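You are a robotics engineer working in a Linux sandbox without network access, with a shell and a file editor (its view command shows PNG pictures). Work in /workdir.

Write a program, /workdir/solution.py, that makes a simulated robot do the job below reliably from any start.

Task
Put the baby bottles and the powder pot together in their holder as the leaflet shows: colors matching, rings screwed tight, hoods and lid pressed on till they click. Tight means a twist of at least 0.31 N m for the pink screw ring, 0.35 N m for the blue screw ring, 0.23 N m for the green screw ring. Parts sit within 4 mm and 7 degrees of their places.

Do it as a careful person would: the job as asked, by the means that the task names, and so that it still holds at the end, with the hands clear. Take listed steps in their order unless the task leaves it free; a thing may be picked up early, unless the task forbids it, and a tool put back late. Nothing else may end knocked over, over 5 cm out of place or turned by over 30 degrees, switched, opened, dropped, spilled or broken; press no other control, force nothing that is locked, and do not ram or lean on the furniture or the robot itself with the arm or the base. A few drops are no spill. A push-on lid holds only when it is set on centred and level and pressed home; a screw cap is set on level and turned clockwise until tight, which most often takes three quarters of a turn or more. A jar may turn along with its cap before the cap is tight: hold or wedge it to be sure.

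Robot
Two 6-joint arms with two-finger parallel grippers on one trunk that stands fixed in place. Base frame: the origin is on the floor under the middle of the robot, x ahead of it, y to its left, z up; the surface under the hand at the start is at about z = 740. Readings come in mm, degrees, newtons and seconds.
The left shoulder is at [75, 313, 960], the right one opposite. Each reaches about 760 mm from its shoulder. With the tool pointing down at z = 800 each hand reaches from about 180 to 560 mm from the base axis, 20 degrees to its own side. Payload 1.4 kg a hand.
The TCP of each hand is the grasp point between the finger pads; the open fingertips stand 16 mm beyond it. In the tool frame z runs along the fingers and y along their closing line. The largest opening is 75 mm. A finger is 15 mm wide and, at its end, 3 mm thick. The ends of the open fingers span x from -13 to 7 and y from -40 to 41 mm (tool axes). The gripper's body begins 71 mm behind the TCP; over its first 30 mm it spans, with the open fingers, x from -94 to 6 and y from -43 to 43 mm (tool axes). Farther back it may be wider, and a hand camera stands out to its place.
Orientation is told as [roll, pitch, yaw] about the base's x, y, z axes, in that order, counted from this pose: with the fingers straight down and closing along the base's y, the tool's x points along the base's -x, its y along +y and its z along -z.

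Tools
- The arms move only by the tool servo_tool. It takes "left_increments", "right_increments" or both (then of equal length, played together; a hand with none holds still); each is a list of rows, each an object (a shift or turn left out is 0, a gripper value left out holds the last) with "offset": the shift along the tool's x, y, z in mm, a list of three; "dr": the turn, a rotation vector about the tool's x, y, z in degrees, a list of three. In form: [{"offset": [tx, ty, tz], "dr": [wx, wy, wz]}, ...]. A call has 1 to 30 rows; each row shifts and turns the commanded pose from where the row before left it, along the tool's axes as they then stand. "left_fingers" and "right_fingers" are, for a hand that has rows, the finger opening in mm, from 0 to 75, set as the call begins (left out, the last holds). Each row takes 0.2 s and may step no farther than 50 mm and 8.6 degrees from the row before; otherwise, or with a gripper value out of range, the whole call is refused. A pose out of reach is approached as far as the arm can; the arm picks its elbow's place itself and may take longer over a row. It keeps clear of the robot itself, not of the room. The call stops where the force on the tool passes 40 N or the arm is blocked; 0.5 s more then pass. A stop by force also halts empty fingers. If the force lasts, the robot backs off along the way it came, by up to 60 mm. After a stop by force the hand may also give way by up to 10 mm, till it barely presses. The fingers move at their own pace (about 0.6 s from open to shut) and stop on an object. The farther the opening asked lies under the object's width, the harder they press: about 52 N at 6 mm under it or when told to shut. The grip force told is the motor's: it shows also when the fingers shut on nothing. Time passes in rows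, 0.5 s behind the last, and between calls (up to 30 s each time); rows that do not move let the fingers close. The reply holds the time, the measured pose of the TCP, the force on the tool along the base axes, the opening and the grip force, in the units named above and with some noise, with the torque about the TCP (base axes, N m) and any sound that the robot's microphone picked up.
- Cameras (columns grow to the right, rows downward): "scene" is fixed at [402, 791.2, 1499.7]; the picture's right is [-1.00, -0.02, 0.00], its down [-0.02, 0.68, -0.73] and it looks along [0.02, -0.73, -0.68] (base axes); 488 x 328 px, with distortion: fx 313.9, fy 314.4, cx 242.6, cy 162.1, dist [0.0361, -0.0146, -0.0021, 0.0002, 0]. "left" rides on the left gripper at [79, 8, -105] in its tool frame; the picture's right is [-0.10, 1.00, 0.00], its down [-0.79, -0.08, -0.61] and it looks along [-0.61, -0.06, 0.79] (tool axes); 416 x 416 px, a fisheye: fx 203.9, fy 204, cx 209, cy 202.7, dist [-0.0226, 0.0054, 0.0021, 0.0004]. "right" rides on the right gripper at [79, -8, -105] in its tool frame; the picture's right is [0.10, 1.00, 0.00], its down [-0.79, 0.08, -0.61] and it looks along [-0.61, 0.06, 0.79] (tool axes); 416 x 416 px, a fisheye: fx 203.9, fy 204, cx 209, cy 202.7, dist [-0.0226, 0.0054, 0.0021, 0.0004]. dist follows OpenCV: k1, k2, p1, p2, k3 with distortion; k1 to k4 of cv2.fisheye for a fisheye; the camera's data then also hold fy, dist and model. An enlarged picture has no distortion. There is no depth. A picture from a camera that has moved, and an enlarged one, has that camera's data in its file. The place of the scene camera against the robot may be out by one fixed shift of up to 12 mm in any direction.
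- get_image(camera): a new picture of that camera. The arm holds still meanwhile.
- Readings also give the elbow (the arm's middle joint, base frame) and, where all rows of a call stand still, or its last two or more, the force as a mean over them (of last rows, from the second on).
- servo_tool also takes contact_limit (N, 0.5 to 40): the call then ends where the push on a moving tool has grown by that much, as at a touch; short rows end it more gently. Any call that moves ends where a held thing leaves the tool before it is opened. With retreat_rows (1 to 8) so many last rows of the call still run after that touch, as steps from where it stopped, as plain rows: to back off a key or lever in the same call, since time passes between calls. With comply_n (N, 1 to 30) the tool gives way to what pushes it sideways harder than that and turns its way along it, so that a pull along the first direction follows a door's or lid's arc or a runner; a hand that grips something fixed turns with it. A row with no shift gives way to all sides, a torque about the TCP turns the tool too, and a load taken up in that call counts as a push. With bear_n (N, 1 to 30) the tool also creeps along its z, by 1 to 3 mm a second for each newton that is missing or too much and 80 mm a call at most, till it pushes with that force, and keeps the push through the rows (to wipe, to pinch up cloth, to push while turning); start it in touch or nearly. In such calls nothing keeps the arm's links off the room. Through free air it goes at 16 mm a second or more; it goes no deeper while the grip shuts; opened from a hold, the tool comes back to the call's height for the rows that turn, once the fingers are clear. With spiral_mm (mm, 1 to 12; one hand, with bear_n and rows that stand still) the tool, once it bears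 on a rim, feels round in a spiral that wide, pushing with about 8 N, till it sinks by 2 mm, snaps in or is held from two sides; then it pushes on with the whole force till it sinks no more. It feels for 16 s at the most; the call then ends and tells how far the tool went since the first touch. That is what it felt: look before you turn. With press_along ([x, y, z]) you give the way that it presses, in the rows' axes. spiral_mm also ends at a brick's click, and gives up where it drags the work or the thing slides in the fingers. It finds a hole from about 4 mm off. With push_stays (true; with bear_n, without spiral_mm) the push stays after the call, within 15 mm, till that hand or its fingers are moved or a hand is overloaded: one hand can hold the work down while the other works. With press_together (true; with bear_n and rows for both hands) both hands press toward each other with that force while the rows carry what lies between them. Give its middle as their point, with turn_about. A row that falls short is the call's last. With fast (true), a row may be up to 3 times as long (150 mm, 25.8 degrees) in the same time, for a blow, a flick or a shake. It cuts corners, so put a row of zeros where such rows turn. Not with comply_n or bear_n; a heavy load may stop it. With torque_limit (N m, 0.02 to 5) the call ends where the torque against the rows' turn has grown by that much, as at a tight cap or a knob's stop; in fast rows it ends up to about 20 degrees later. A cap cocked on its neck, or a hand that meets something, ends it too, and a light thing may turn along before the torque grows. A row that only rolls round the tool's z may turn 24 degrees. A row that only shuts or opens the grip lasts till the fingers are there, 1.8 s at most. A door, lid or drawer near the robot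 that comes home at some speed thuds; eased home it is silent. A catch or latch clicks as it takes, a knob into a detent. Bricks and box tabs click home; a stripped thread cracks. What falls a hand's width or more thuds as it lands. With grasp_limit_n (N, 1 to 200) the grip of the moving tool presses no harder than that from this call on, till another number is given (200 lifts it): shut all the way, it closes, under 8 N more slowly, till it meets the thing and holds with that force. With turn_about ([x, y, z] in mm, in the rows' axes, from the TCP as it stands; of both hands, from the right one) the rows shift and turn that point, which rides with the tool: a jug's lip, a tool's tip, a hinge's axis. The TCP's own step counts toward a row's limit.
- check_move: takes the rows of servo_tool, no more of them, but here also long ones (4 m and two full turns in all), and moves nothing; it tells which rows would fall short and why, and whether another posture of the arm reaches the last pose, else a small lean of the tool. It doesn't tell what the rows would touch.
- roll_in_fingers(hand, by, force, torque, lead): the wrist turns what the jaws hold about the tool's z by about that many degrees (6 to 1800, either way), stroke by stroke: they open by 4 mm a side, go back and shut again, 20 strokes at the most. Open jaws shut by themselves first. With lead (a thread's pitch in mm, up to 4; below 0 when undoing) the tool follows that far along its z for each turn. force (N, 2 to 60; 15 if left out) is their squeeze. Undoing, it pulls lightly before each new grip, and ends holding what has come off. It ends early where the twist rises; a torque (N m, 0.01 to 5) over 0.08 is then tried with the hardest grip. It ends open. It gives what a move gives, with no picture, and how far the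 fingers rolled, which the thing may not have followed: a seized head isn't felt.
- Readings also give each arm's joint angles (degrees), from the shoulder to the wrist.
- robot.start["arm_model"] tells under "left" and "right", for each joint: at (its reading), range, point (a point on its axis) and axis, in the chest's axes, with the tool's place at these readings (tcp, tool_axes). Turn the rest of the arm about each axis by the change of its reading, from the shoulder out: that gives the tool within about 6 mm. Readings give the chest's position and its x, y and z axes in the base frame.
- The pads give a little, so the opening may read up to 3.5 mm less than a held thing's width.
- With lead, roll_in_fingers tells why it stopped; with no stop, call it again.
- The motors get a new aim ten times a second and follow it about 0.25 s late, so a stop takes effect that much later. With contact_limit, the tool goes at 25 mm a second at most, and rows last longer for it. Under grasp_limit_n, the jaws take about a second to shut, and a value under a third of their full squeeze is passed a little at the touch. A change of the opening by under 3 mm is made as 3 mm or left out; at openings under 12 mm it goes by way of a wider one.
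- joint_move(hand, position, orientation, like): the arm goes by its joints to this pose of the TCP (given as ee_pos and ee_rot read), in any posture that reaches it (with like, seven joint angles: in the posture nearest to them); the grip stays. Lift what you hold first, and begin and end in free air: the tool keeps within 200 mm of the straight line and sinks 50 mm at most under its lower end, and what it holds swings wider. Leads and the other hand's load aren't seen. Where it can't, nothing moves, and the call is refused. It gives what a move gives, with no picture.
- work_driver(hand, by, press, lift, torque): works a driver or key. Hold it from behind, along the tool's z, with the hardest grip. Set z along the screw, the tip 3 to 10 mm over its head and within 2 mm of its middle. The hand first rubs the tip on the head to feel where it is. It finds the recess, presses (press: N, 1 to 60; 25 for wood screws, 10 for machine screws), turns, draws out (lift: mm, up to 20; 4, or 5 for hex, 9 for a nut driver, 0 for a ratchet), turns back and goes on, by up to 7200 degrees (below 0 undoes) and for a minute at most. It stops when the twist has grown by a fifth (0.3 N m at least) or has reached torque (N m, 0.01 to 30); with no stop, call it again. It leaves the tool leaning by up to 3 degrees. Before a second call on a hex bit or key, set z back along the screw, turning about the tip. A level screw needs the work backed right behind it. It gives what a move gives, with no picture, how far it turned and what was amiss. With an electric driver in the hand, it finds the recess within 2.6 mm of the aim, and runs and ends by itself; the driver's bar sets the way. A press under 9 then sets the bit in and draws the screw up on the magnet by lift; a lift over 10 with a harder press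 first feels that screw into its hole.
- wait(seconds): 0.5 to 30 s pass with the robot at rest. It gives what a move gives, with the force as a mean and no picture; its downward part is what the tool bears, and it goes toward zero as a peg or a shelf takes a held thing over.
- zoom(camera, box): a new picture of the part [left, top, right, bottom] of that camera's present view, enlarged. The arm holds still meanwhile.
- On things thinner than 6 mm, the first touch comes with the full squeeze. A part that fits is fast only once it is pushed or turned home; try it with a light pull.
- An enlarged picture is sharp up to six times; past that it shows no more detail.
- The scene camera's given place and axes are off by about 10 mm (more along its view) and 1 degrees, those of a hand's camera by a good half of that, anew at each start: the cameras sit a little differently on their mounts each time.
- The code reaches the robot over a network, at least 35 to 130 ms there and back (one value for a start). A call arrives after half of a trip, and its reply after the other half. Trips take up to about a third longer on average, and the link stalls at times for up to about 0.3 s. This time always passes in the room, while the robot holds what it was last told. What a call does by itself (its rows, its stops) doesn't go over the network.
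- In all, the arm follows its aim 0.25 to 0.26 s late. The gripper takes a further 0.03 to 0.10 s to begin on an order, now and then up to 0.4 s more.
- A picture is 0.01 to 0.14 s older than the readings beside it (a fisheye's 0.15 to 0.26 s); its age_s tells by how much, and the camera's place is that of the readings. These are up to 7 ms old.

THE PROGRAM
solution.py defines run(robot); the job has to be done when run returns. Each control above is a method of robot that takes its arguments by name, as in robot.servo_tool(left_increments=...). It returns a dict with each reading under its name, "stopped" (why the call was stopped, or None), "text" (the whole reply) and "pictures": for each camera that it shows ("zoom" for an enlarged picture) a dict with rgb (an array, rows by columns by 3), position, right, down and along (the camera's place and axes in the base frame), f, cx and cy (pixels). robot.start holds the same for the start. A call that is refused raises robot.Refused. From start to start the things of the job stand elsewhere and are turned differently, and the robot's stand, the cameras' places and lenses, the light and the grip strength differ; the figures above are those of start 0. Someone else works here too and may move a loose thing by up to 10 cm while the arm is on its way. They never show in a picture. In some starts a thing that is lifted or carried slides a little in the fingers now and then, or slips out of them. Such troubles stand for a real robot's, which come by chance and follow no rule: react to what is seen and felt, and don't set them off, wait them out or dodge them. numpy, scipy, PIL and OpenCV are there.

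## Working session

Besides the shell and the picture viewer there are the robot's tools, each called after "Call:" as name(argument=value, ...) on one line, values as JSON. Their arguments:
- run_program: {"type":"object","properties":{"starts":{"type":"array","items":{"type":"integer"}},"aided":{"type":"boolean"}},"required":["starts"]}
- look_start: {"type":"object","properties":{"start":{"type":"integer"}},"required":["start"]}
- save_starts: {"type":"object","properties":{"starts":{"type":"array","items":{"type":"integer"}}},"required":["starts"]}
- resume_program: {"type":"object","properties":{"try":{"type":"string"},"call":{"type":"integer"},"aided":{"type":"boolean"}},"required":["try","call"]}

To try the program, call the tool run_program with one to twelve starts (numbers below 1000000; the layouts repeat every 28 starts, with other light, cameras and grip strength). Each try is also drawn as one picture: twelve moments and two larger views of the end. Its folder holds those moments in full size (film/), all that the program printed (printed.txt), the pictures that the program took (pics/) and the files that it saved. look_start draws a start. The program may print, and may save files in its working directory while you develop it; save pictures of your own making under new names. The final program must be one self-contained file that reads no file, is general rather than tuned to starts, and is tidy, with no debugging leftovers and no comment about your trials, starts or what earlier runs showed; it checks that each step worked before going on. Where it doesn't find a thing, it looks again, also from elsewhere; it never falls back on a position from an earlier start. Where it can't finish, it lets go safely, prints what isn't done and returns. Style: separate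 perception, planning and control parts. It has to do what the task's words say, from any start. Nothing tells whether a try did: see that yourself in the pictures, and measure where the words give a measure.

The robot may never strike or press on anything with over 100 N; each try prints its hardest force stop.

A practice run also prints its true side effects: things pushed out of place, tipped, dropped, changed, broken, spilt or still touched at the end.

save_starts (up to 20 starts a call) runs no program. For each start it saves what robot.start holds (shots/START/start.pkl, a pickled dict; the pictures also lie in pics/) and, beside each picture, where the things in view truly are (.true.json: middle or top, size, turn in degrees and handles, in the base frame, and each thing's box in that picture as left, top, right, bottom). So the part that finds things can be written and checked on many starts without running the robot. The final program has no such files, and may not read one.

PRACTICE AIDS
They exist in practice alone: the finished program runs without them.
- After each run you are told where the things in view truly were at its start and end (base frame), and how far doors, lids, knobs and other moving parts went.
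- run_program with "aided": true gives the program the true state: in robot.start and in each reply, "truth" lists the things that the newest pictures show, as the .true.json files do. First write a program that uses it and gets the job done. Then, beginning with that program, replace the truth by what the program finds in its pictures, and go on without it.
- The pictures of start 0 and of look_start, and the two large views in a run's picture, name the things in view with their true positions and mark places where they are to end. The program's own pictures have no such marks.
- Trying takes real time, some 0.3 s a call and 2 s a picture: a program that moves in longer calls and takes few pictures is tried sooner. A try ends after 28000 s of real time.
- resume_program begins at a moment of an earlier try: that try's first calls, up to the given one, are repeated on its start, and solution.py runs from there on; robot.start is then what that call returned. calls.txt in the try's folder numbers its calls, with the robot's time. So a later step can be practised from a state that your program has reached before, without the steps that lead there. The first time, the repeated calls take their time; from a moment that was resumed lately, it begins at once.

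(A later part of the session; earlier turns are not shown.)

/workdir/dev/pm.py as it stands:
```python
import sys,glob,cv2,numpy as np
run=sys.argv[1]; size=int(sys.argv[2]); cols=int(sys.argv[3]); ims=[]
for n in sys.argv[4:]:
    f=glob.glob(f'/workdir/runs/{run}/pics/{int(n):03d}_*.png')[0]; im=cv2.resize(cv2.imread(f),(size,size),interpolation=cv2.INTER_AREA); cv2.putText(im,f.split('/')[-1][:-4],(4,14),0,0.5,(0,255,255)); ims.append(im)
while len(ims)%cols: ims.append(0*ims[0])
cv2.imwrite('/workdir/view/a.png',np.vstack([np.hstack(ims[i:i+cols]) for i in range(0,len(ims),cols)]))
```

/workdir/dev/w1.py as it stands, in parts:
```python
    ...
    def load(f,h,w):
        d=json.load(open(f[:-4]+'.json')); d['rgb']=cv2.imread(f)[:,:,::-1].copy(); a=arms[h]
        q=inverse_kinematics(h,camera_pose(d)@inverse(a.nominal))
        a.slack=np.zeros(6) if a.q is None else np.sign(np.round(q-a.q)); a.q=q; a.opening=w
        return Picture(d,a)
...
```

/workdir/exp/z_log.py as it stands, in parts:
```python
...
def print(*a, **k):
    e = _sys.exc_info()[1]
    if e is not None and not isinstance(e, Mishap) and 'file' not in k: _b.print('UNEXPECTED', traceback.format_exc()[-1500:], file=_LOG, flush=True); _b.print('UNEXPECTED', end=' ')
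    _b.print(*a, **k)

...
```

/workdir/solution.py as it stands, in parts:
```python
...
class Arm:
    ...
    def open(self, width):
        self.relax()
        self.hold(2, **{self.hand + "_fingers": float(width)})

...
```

```bash
cd /workdir; cmp solution.py bak/solution_087.py && echo unchanged; ls runs | tail -9; free -m | head -2; ps aux --sort=-%cpu | head -4 | cut -c1-150
```

```text
unchanged
086_start339
087_start340
087_start341
087_start342
087_start343
087_start344
087_start345
087_start346
087_start347
               total        used        free      shared  buff/cache   available
Mem:            3984         332        3700          13         151        3652
USER       PID %CPU %MEM    VSZ   RSS TTY      STAT START   TIME COMMAND
root         1  0.6  0.3  66280 13724 ?        S<Ll 07:52   4:37 /process_api --firecracker-init --addr 0.0.0.0:2024 --max-ws-buffer-size 32768 --bloc
root        43  0.0  0.0      0     0 ?        SN   07:52   0:15 [khugepaged]
```

View /workdir/runs/087_start344/film.png

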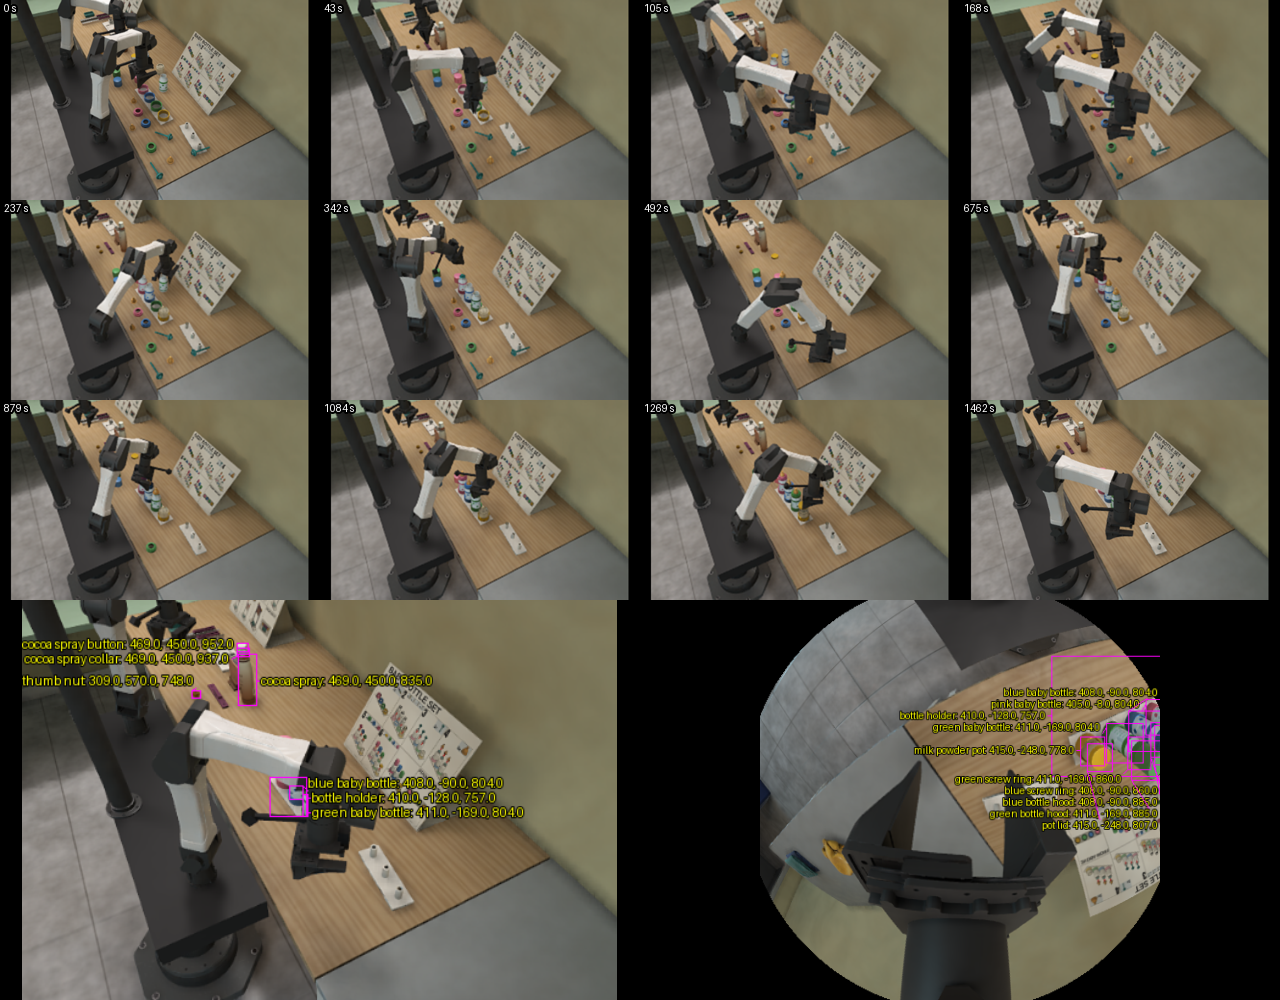

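Call:
run_program(starts=[358,361])

```text
start 358: the program ran to its end; ended at 3337 s after 1933 calls; force stops 0; side effects: none; picture: runs/088_start358/film.png
truly, at the start (base frame, mm): bottle holder middle [484.0, -130.0, 757.0], turned -90.0 degrees; pink baby bottle middle [371.0, 84.0, 796.0], turned 84.0 degrees; vent tube middle [516.0, -335.0, 755.0], turned 148.0 degrees; rubber teat middle [475.0, -582.0, 758.0], turned -109.0 degrees; blue baby bottle middle [587.0, -181.0, 796.0], turned 116.0 degrees; vent tube middle [462.0, -481.0, 752.0], turned -137.0 degrees; rubber teat middle [328.0, -417.0, 758.0], turned -46.0 degrees; green baby bottle middle [440.0, 159.0, 796.0], turned 165.0 degrees; vent tube middle [614.0, -403.0, 752.0], turned 139.0 degrees; rubber teat middle [308.0, -167.0, 758.0], turned 30.0 degrees; milk powder pot middle [587.0, -81.0, 770.0], turned 123.0 degrees; pink screw ring middle [386.0, -73.0, 751.0], turned -59.0 degrees; pink bottle hood middle [318.0, 356.0, 762.0], turned -135.0 degrees; blue screw ring middle [338.0, -289.0, 751.0], turned -172.0 degrees; blue bottle hood middle [752.0, 145.0, 762.0], turned 129.0 degrees; green screw ring middle [427.0, -349.0, 751.0], turned 117.0 degrees
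truly, at the end (base frame, mm): bottle holder middle [320.0, 60.0, 769.0], turned -106.0 degrees; pink baby bottle middle [355.0, 180.0, 806.0], turned 48.0 degrees; vent tube middle [516.0, -335.0, 755.0], turned 148.0 degrees; rubber teat middle [475.0, -582.0, 758.0], turned -109.0 degrees; blue baby bottle middle [333.0, 103.0, 813.0], turned 117.0 degrees; vent tube middle [403.0, -530.0, 752.0], turned -137.0 degrees; rubber teat middle [328.0, -417.0, 758.0], turned -46.0 degrees; green baby bottle middle [309.0, 26.0, 819.0], turned 152.0 degrees; vent tube middle [614.0, -403.0, 752.0], turned 139.0 degrees; rubber teat middle [399.0, 5.0, 758.0], turned -5.0 degrees; milk powder pot middle [286.0, -52.0, 800.0], turned 97.0 degrees; pink screw ring middle [289.0, -48.0, 751.0], turned -63.0 degrees; pink bottle hood middle [318.0, 356.0, 762.0], turned -135.0 degrees; blue screw ring middle [338.0, -289.0, 751.0], turned -172.0 degrees; blue bottle hood middle [752.0, 145.0, 762.0], turned 129.0 degrees; green screw ring middle [427.0, -349.0, 751.0], turned 117.0 degrees
cream pot: the yellow well is not where it was seen before
cream pot: it does not sit right
cream pot: it slipped out of the fingers
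cream pot: it is not where it was seen before
cream pot: the fingers did not get hold of it
cream pot: it is not where it was seen before
cream pot: there is no way to take it
pink bottle: it does not sit right
pink bottle: it is not where it was seen before
green bottle: it does not sit right
green bottle: it is not where it was seen before
blue bottle: it does not sit right
blue bottle: it is not where it was seen before
green bottle: it is not where it was seen before
pink bottle: it does not sit right
pink bottle: it is not where it was seen before
blue bottle: it is not where it was seen before
teal vent: it does not go into its place
teal vent: it does not go into its place
teal vent: it does not go into its place
teal vent: it does not go into its place
teal vent: it does not go into its place
teal vent: it does not go into its place
teal vent: it does not go into its place
teal vent: it does not go into its place
teal vent: it does not go into its place
teal vent: it does not go into its place
teal vent: it does not go into its place
teal vent: the right arm was stopped
teal vent: it does not go into its place
teal vent: the green bottle is not where it was seen before
Not done: yellow lid, green hood, green ring, teal vent, pink hood, blue ring, amber teat, amber teat, blue hood, teal vent, teal vent, amber teat, pink ring, cream pot

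start 361: the program ran to its end; ended at 1726 s after 979 calls; force stops 0; side effects: none; picture: runs/088_start361/film.png
truly, at the start (base frame, mm): bottle holder middle [601.0, -162.0, 757.0], turned 79.0 degrees; pink baby bottle middle [477.0, 239.0, 796.0], turned 0.0 degrees; vent tube middle [473.0, -136.0, 752.0], turned -97.0 degrees; rubber teat middle [402.0, -352.0, 758.0], turned -93.0 degrees; blue baby bottle middle [460.0, -48.0, 796.0], turned 16.0 degrees; vent tube middle [647.0, -383.0, 752.0], turned 176.0 degrees; rubber teat middle [348.0, -155.0, 758.0], turned -12.0 degrees; green baby bottle middle [370.0, 344.0, 796.0], turned 171.0 degrees; vent tube middle [437.0, -328.0, 752.0], turned 90.0 degrees; rubber teat middle [489.0, -269.0, 758.0], turned -154.0 degrees; milk powder pot middle [515.0, 82.0, 770.0], turned 49.0 degrees; pink screw ring middle [411.0, -424.0, 751.0], turned -71.0 degrees; pink bottle hood middle [472.0, 328.0, 762.0], turned -139.0 degrees; blue screw ring middle [453.0, -512.0, 751.0], turned 143.0 degrees; blue bottle hood middle [372.0, 218.0, 762.0], turned -130.0 degrees; green screw ring middle [491.0, -420.0, 751.0], turned -169.0 degrees
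truly, at the end (base frame, mm): bottle holder middle [345.0, 40.0, 757.0], turned 90.0 degrees; pink baby bottle middle [345.0, -80.0, 804.0], turned 3.0 degrees; rubber teat middle [344.0, -80.0, 883.0], turned -92.0 degrees; blue baby bottle middle [346.0, 0.0, 804.0], turned 8.0 degrees; green baby bottle middle [344.0, 81.0, 804.0], turned -124.0 degrees; milk powder pot middle [344.0, 159.0, 778.0], turned 51.0 degrees; pink screw ring middle [345.0, -80.0, 860.0], turned 49.0 degrees; pink bottle hood middle [345.0, -80.0, 885.0], turned -179.0 degrees; blue screw ring middle [346.0, 0.0, 860.0], turned -92.0 degrees; blue bottle hood middle [346.0, 0.0, 885.0], turned -130.0 degrees; green screw ring middle [344.0, 81.0, 860.0], turned 52.0 degrees; green bottle hood middle [344.0, 81.0, 885.0], turned -111.0 degrees; pot lid middle [344.0, 159.0, 807.0], turned 62.0 degrees; thumb nut middle [409.0, 500.0, 748.0], turned 180.0 degrees; thumb nut middle [409.0, 570.0, 748.0], turned 180.0 degrees; cocoa spray button middle [573.0, 453.0, 952.0], slid to -0.0 (shut 0.0, open 4.0)
truly, parts that move: cocoa spray button slides from 0 (shut) to 4 (open) mm: -0 at the start, -0 to -0 on the way, -0 at the end
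holder: the left arm was stopped
amber teat: it slipped out of the fingers
All parts are in their places, tight and clicked.
```

```bash
cd /workdir; stat -c '%y' runs/088_start358/film.png; cmp solution.py bak/solution_087.py && echo unchanged; ls runs/088_start358/pics | grep png | sort -n | sed -n 28,62p | tr '\n' ' '; echo; sed -n 40,125p runs/088_start358/calls.txt | awk '{printf "%s %s %s; ", $1,$2,substr($4,1,5)}'; echo; sed -n 469,505p src/h_plan.py; grep -n "def stance" -A32 src/h_plan.py;  grep -n "def still_fits" -A14 src/h_plan.py
```

```text
1970-01-01 00:00:00.000000000 +0000
unchanged
052_right.png 053_zoom.png 064_right.png 065_zoom.png 077_left.png 078_zoom.png 085_left.png 086_zoom.png 100_right.png 101_zoom.png 108_right.png 119_right.png 120_zoom.png 127_right.png 128_zoom.png 129_zoom.png 131_right.png 132_zoom.png 133_zoom.png 135_right.png 136_zoom.png 137_zoom.png 139_right.png 140_zoom.png 141_zoom.png 155_left.png 156_right.png 159_left.png 160_right.png 162_left.png 163_right.png 165_left.png 166_right.png 169_left.png 170_right.png 
40 73.0 joint; 41 75.4 servo; 42 76.1 joint; 43 78.7 servo; 44 78.7 get_i; 45 79.0 zoom; 46 81.1 servo; 47 83.1 servo; 48 84.0 servo; 49 86.0 servo; 50 86.7 joint; 51 88.9 servo; 52 90.4 servo; 53 93.0 servo; 54 93.1 get_i; 55 93.5 zoom; 56 94.5 servo; 57 96.0 servo; 58 97.2 servo; 59 98.9 servo; 60 105.2 joint; 61 109.1 servo; 62 109.9 joint; 63 113.4 servo; 64 113.5 get_i; 65 113.9 zoom; 66 116.1 servo; 67 118.1 servo; 68 120.4 servo; 69 122.0 servo; 70 126.5 servo; 71 126.5 get_i; 72 126.6 zoom; 73 127.7 servo; 74 129.4 servo; 75 131.2 servo; 76 132.9 servo; 77 134.1 servo; 78 135.6 servo; 79 137.3 joint; 80 140.4 servo; 81 141.2 joint; 82 144.8 servo; 83 144.8 get_i; 84 145.3 zoom; 85 147.3 servo; 86 149.2 servo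; 87 151.2 servo; 88 152.7 servo; 89 155.8 servo; 90 155.8 get_i; 91 156.6 servo; 92 158.4 servo; 93 160.1 servo; 94 161.9 servo; 95 163.5 servo; 96 165.1 servo; 97 169.4 joint; 98 171.9 servo; 99 171.9 get_i; 100 172.2 zoom; 101 174.4 servo; 102 175.9 servo; 103 178.3 servo; 104 179.8 servo; 105 182.7 servo; 106 182.7 get_i; 107 183.3 zoom; 108 183.4 zoom; 109 184.6 servo; 110 184.7 get_i; 111 185.2 zoom; 112 185.3 zoom; 113 187.0 servo; 114 187.0 get_i; 115 187.6 zoom; 116 187.7 zoom; 117 188.9 servo; 118 189.0 get_i; 119 189.4 zoom; 120 189.6 zoom; 121 192.6 servo; 122 194.4 servo; 123 196.1 servo; 124 197.9 servo; 125 199.0 servo; 
    def holder_carry(self):
        """Chooses where the holder is to stand and tells the next carry toward that; none if it stands well."""
        wells = self.site = self.wells
        poses = np.array(box(np.arange(self.front, 540, 15.0), np.arange(-300, 301, 20.0), np.arange(-180, 180, 10.0)))
        feet = flat(poses)[:, None] + WELL_OFFSETS[:, None] * direction(poses[:, 2:]) + wells[0].foot[2] * Z
        swing = np.abs(wrap(poses[:, 2] - heading(wells[0].pose[:3, 0])))
        keep = (self.room.space(feet).min(1) > 48) & (swing < 115) & (feet[..., 0].min(1) >= self.front)
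        costs = self.site_costs(feet[keep]) + 2 * HOP_COST + swing[keep] / 60
        staying = self.site_costs(np.array([[well.foot for well in wells]]))[0]
        picks = {index: self.picks(wells[index], self.others(*wells)) for index in (1, 2)}
        for place in poses[keep][np.argsort(costs)[:min(200, np.sum(costs < staying))]]:
            site = holder_wells(flat(place), place[2])
            in_way = [part for part in self.others(*wells)
                      if min(length(flat(part.skin - well.foot)).min() for well in site) < 56]
            rest = [part for part in self.others(*wells, *in_way)]
            carry = min((self.join(wells[i], picks[i], site[i], self.picks(site[i], rest)) for i in picks),
                        key=lambda option: option.cost)
            if np.isfinite(carry.cost):
                self.site = site
                if not in_way:
                    return self.unblocked(carry)
                return self.unblocked(self.hop(in_way[0]))
        if staying > costs.min(initial=np.inf) + 25:
            raise Mishap("the holder is out of reach")
        return None

    @staticmethod
    def detours(start, goal):
        """Ways between two sets of joint angles, from the straight one to those that rise or draw the arm in."""
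        up = np.array([0, -1, 0, 1, 0, 0])
        rises = sorted(itertools.product((0, 6, 13, 22), repeat=2), key=sum)
        for first, second in rises:
            yield [start + first * up, goal + second * up]
        for drawn_in in ([10, 90, 70], [-8, 85, 80]):
            for first, second in rises:
                middle = [np.r_[q[0], drawn_in, 90, q[5]] for q in (start, goal)]
                yield [start + first * up, *middle, goal + second * up]
294:    def stance(self, hold, goal, now):
295-        """The tool pose that sets a held part down at its goal, not far from the pose now; None if there is none."""
296-        handling, spins = hold.handling, np.arange(0.0, 1 if goal.kind == "well" else 360, 5.0)
297-        tools = goal.frame @ pose(rotation=about(2, spins)) @ inverse(hold.inside)
298-        tips = apply(tools[0], gripper_balls(hold.hand, handling.width)[0])[:, 2].min()
299-        tools = shifted(tools, Z * (handling.early if goal.well else np.clip(TABLE + 2 - tips, 0, 8)))
300-        obstacles = [p.at(p.pose, fixed=True) for p in self.others(*self.moving_with(hold.part))]
301-        lift, ease, push = (handling.lift, handling.ease, handling.push) if goal.well else (30.0, 45, 0.0)
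302-        costs = self.rate(hold.hand, tools, lift, handling.opening, obstacles, ease, push, under_way=True)
303-        costs += angle_between(tools[:, :3, 0], now[:3, 0]) / 120
304-        costs += self.blindness(hold.hand, tools, obstacles) if goal.well else 0
305-        return tools[costs.argmin()] if np.isfinite(costs.min()) else None
306-
307-    def refuge(self, hold, now):
308-        """A tool pose that puts a held part back where it was, or else on a free place of the table."""
309-        part = hold.part.at(hold.origin)
310-        back = [[part]] if part.skin[:, 2].min() < TABLE + 12 else []
311-        free = list(itertools.islice(self.resting_places(hold.part), 60 * part.loose))
312-        places = free + back if part.kind == "teat" else back + free   # a teat is best taken anew from an easy place
313-        stances = (self.stance(replace(hold, inside=inside), rest, now)
314-                   for inside in (hold.inside, hold.taken) for ways in places for rest in ways)
315-        return next((tool for tool in stances if tool is not None), None)
316-
317-    def touch(self, part):
318-        """The hand and the tool pose with which shut fingertips best rest on a part's top."""
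319-        top = part.foot + part.shape.height * Z
320-        tools = pose(top, tool_rotation(SPINS, np.arange(0.0, 41.0, 5.0)[:, None])) @ pose(-FINGERTIP * Z)
321-        obstacles = [other for other in self.others(part) if other.well is not part.well]
322-        costs = {hand: self.rate(hand, tools, 30.0, 0.0, obstacles, 15, HANDLING[part.kind].push) for hand in SIDE}
323-        hand = min(costs, key=lambda own: costs[own].min())
324-        if np.isinf(costs[hand].min()):
325-            raise Mishap("there is no room to press it")
326-        return hand, tools.reshape(-1, 4, 4)[costs[hand].argmin()]
287:    def still_fits(self, carry):
288-        """Whether a carry's grasp can be taken as things now stand."""
289-        part, opening = carry.part, carry.handling.opening
290-        obstacles = [p.at(p.pose, fixed=True) for p in self.others(*self.moving_with(part))]
291-        tools = (part.frame @ carry.grasp)[None]
292-        return np.isfinite(self.rate(carry.hand, tools, 30.0, opening, obstacles, 45, under_way=True)[0])
293-
294-    def stance(self, hold, goal, now):
295-        """The tool pose that sets a held part down at its goal, not far from the pose now; None if there is none."""
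296-        handling, spins = hold.handling, np.arange(0.0, 1 if goal.kind == "well" else 360, 5.0)
297-        tools = goal.frame @ pose(rotation=about(2, spins)) @ inverse(hold.inside)
298-        tips = apply(tools[0], gripper_balls(hold.hand, handling.width)[0])[:, 2].min()
299-        tools = shifted(tools, Z * (handling.early if goal.well else np.clip(TABLE + 2 - tips, 0, 8)))
300-        obstacles = [p.at(p.pose, fixed=True) for p in self.others(*self.moving_with(hold.part))]
301-        lift, ease, push = (handling.lift, handling.ease, handling.push) if goal.well else (30.0, 45, 0.0)
```

View /workdir/runs/088_start358/film.png

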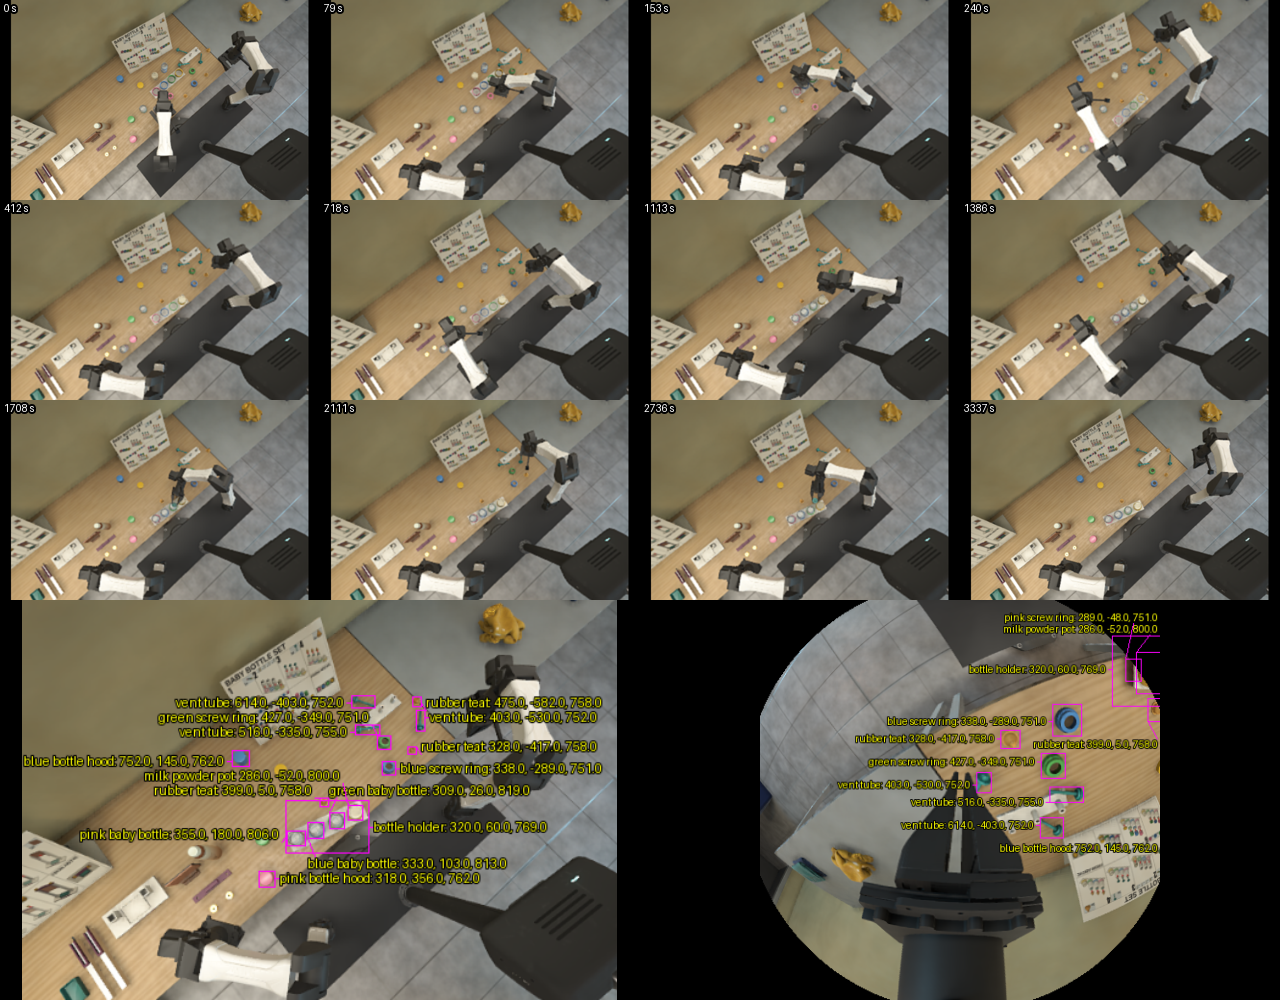

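```bash
cd /workdir; python3 dev/pm.py 088_start358 320 4 52 53 64 65 77 78 85 86 100 101 108 129; grep -n "def resting_places" -A22 src/h_plan.py; grep -n "def hop" -A22 src/h_plan.py; ls runs/088_start361/pics | grep png | sort -n | sed -n 28,50p | tr '\n' ' '
```

```text
360:    def resting_places(self, part, well=None, reserved=np.zeros((0, 3))):
361-        """Free places on the table for a part on its way to a well, the most promising first."""
362-        spots = np.array(box(np.arange(self.front, 620, 22.0), np.arange(-500, 501, 22.0), [TABLE]))
363-        taken = np.vstack([other.skin for other in self.others(part) + self.site] + [reserved])
364-        margin = np.minimum(length(flat(spots[:, None] - taken)).min(1), self.room.space(spots) + 6) - part.shape.reach
365-        promise = ((strain(part.centre)[:, None] + 0.4 * strain(spots)).min(0) + length(spots - part.centre) / 600
366-                   + (strain((well or part).foot)[:, None] + strain(spots)).min(0) + 2 * ramp(margin, 70, 15) ** 2)
367-        lying = ways_to_lie(part)
368-        promise[(margin < 18) | (length(flat(spots - part.centre)) < 45) & (not lying)] = np.inf
369-        while np.isfinite(promise.min()):
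370-            spot = spots[promise.argmin()]
371-            promise[length(spots - spot) < 40] = np.inf
372-            ways = [part.at(resting_pose(spot - part.shape.centre[2] * direction(azimuth), azimuth, *rest))
373-                    for azimuth, rest in lying]
374-            yield [part.at(pose(spot))][:part.kind != "vent"] + [
375-                way for way in ways
376-                if self.room.space(way.skin).min() > 10 and length(flat(way.skin[:, None] - taken)).min() > 14]
377-
378-    def onward(self, rest, obstacles, goal, seats):
379-        """About what it costs to bring a part from a resting place to its goal."""
380-        if rest.kind == "teat":
381-            rest = rest.at(at_rest(rest))
382-            if rest.axis[2] < 0:
386:    def hop(self, part, reserved=np.zeros((0, 3))):
387-        """The carry to a resting place from which the part gets to its well best, at the cost of both."""
388-        well, others = self.well_for(part), self.others(part)
389-        grips = [(handling, self.picks(part, others, handling))
390-                 for handling in [HANDLING[part.kind]] + SPARE_GRIPS.get(part.kind, [])]
391-        handling, picks = min(grips, key=lambda grip: cheapest(grip[1]) + 3 * (grip is not grips[0])
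392-                              + 2 * sum(carry.part is part and carry.handling is grip[0] for carry in self.failed))
393-        later, goal = self.later(part, well), part.seated(well)
394-        seats, options = self.seats(goal, later), []
395-        for ways in itertools.islice(self.resting_places(part, well, reserved), 50 * np.isfinite(cheapest(picks))):
396-            for rest in ways:
397-                carry = self.join(part, picks, rest, self.picks(rest, others, handling), handling)
398-                if np.isfinite(carry.cost):
399-                    carry.cost += min(self.onward(rest, later, goal, seats), 15.0)
400-                    options.append(carry)
401-            if len(options) >= (10 if part.axis[2] > 0.9 and part.kind != "vent" else 40):
402-                break
403-        return min(options, key=lambda carry: carry.cost, default=None)
404-
405-    def well_for(self, part):
406-        """The well that a loose part is meant for: the one it is over, or else by its rank from right to left."""
407-        alike = sorted((p for p in self.parts if p.loose and p.name == part.name), key=lambda p: p.centre[1])
408-        filled = [p.well.colour for p in self.parts if p.kind == part.kind and p.well]
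052_left.png 053_zoom.png 061_left.png 062_zoom.png 073_left.png 074_zoom.png 082_left.png 083_zoom.png 101_left.png 102_right.png 104_left.png 105_right.png 107_left.png 108_right.png 111_left.png 112_right.png 114_left.png 115_right.png 118_left.png 119_right.png 121_left.png 122_right.png 125_left.png 
```

View /workdir/view/a.png

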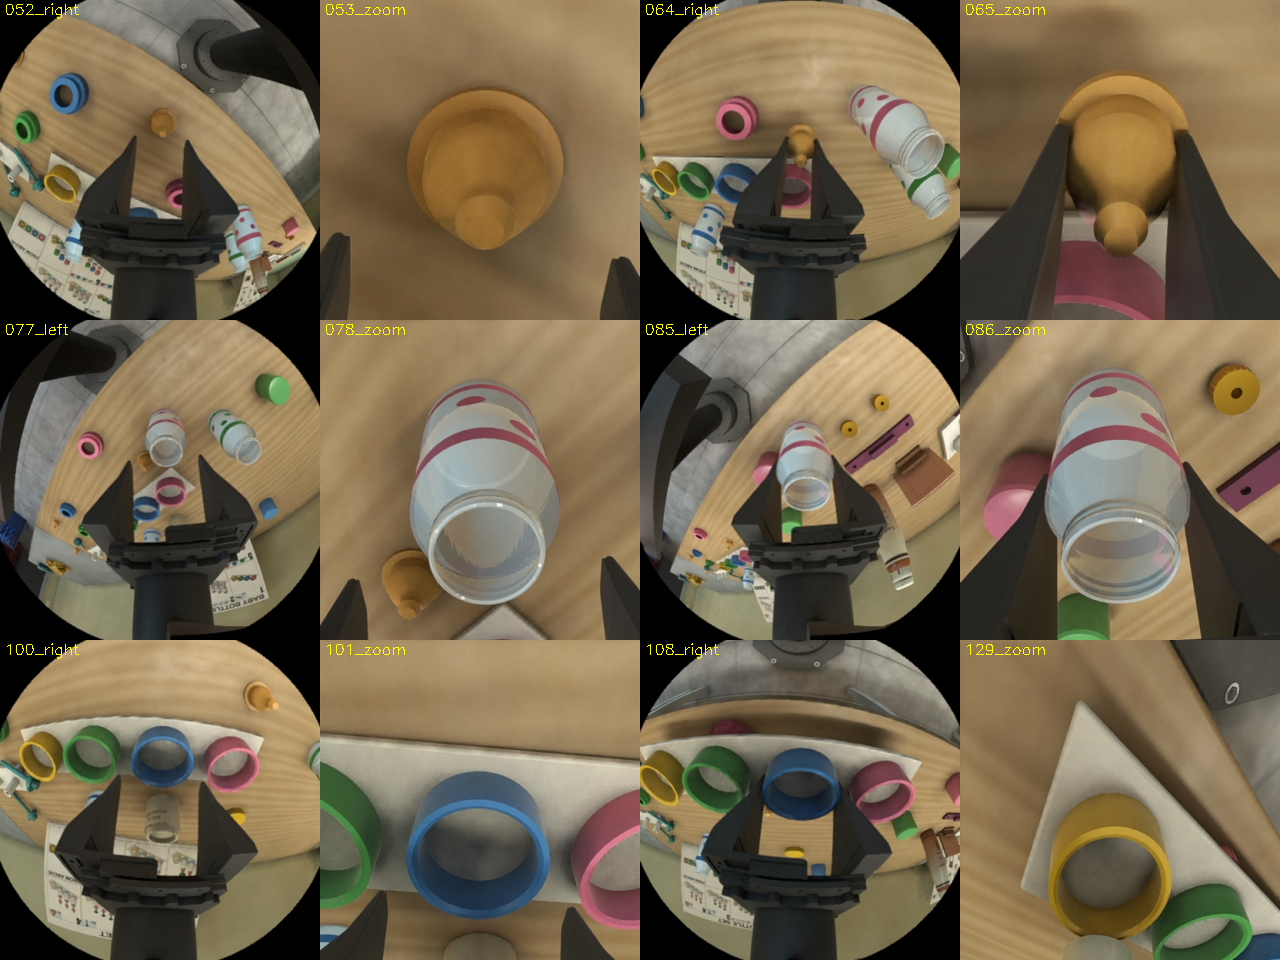

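```bash
cd /workdir; python3 - <<'EOF'
import json,glob
for f in glob.glob('shots/25/pics/*.true.json'):
    for t in json.load(open(f))['things']:
        if 'spray' in t['name']: print(f.split('/')[-1],t['name'],t['centre'])
EOF
sed -n 40,90p runs/088_start361/calls.txt | awk '{printf "%s %s %s; ", $1,$2,substr($4,1,5)}'; echo
python3 dev/pm.py 088_start361 320 4 52 53 61 62 73 74 82 83
cmp solution.py bak/solution_087.py && echo "final = tested"; awk 'length>120' solution.py | wc -l; grep -n -i "pickle\|truth\|imwrite\|[^._]open(\|start [0-9]\|todo\|debug\|trial" solution.py; grep -n "^import\|^from\|print(" solution.py
```

```text
40 73.5 joint; 41 77.1 servo; 42 77.9 joint; 43 81.0 servo; 44 81.1 get_i; 45 81.5 zoom; 46 84.8 servo; 47 86.8 servo; 48 89.1 servo; 49 90.7 servo; 50 95.4 servo; 51 95.5 get_i; 52 95.7 zoom; 53 96.5 servo; 54 98.3 servo; 55 100.1 servo; 56 101.8 servo; 57 103.0 servo; 58 104.6 servo; 59 111.8 joint; 60 114.9 servo; 61 115.0 get_i; 62 115.3 zoom; 63 118.6 servo; 64 120.5 servo; 65 122.7 servo; 66 124.2 servo; 67 129.4 servo; 68 129.7 get_i; 69 129.9 zoom; 70 130.9 servo; 71 132.6 servo; 72 134.1 joint; 73 138.7 servo; 74 140.2 servo; 75 142.0 servo; 76 143.8 servo; 77 144.9 servo; 78 146.5 servo; 79 148.1 servo; 80 148.8 joint; 81 152.6 servo; 82 153.4 joint; 83 155.7 servo; 84 155.8 get_i; 85 155.8 get_i; 86 159.6 servo; 87 159.7 get_i; 88 159.7 get_i; 89 162.5 servo; 90 162.6 get_i; 
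final = tested
0
2156:    def open(self, width):
6:import itertools
7:from collections import Counter
8:from contextlib import suppress
9:from dataclasses import dataclass, replace
11:import cv2
12:import numpy as np
13:from scipy import ndimage
14:from scipy.linalg import block_diag
15:from scipy.optimize import least_squares
16:from scipy.spatial import ConvexHull
17:from scipy.spatial.transform import Rotation
2296:        print(f"{action.__name__.replace('_', ' ')}: {setback}")
2901:            print(f"{name}: {setback}")
2957:        print("Not done: " + ", ".join(undone) if undone else "All parts are in their places, tight and clicked.")
```

View /workdir/view/a.png

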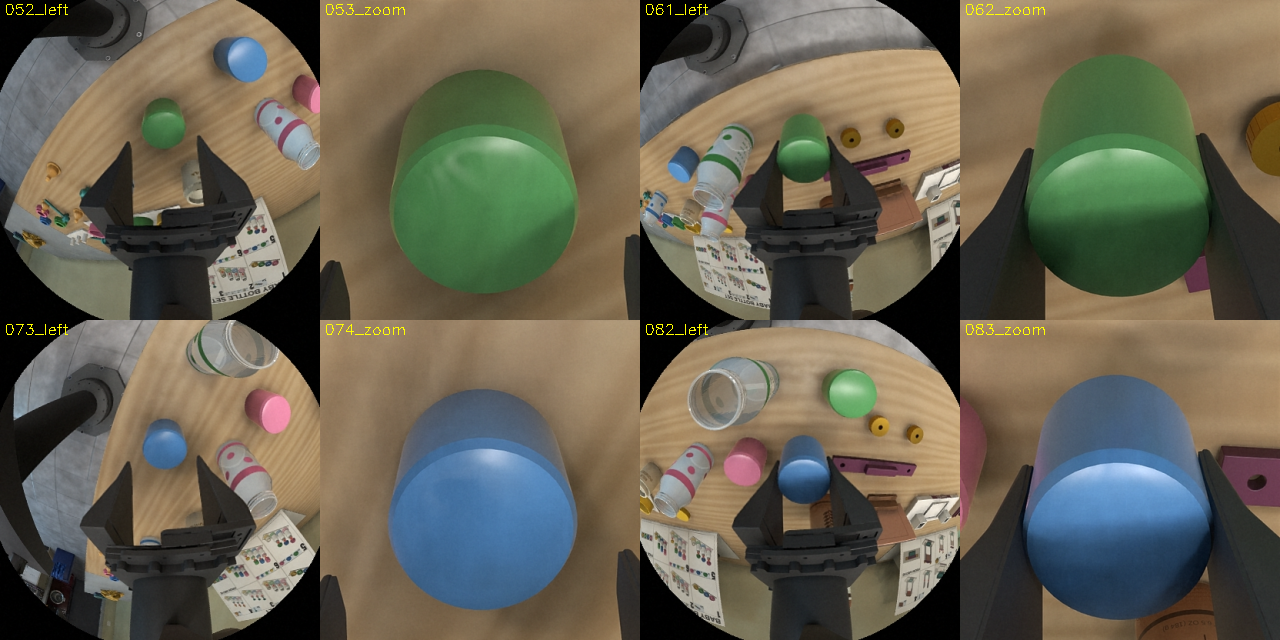

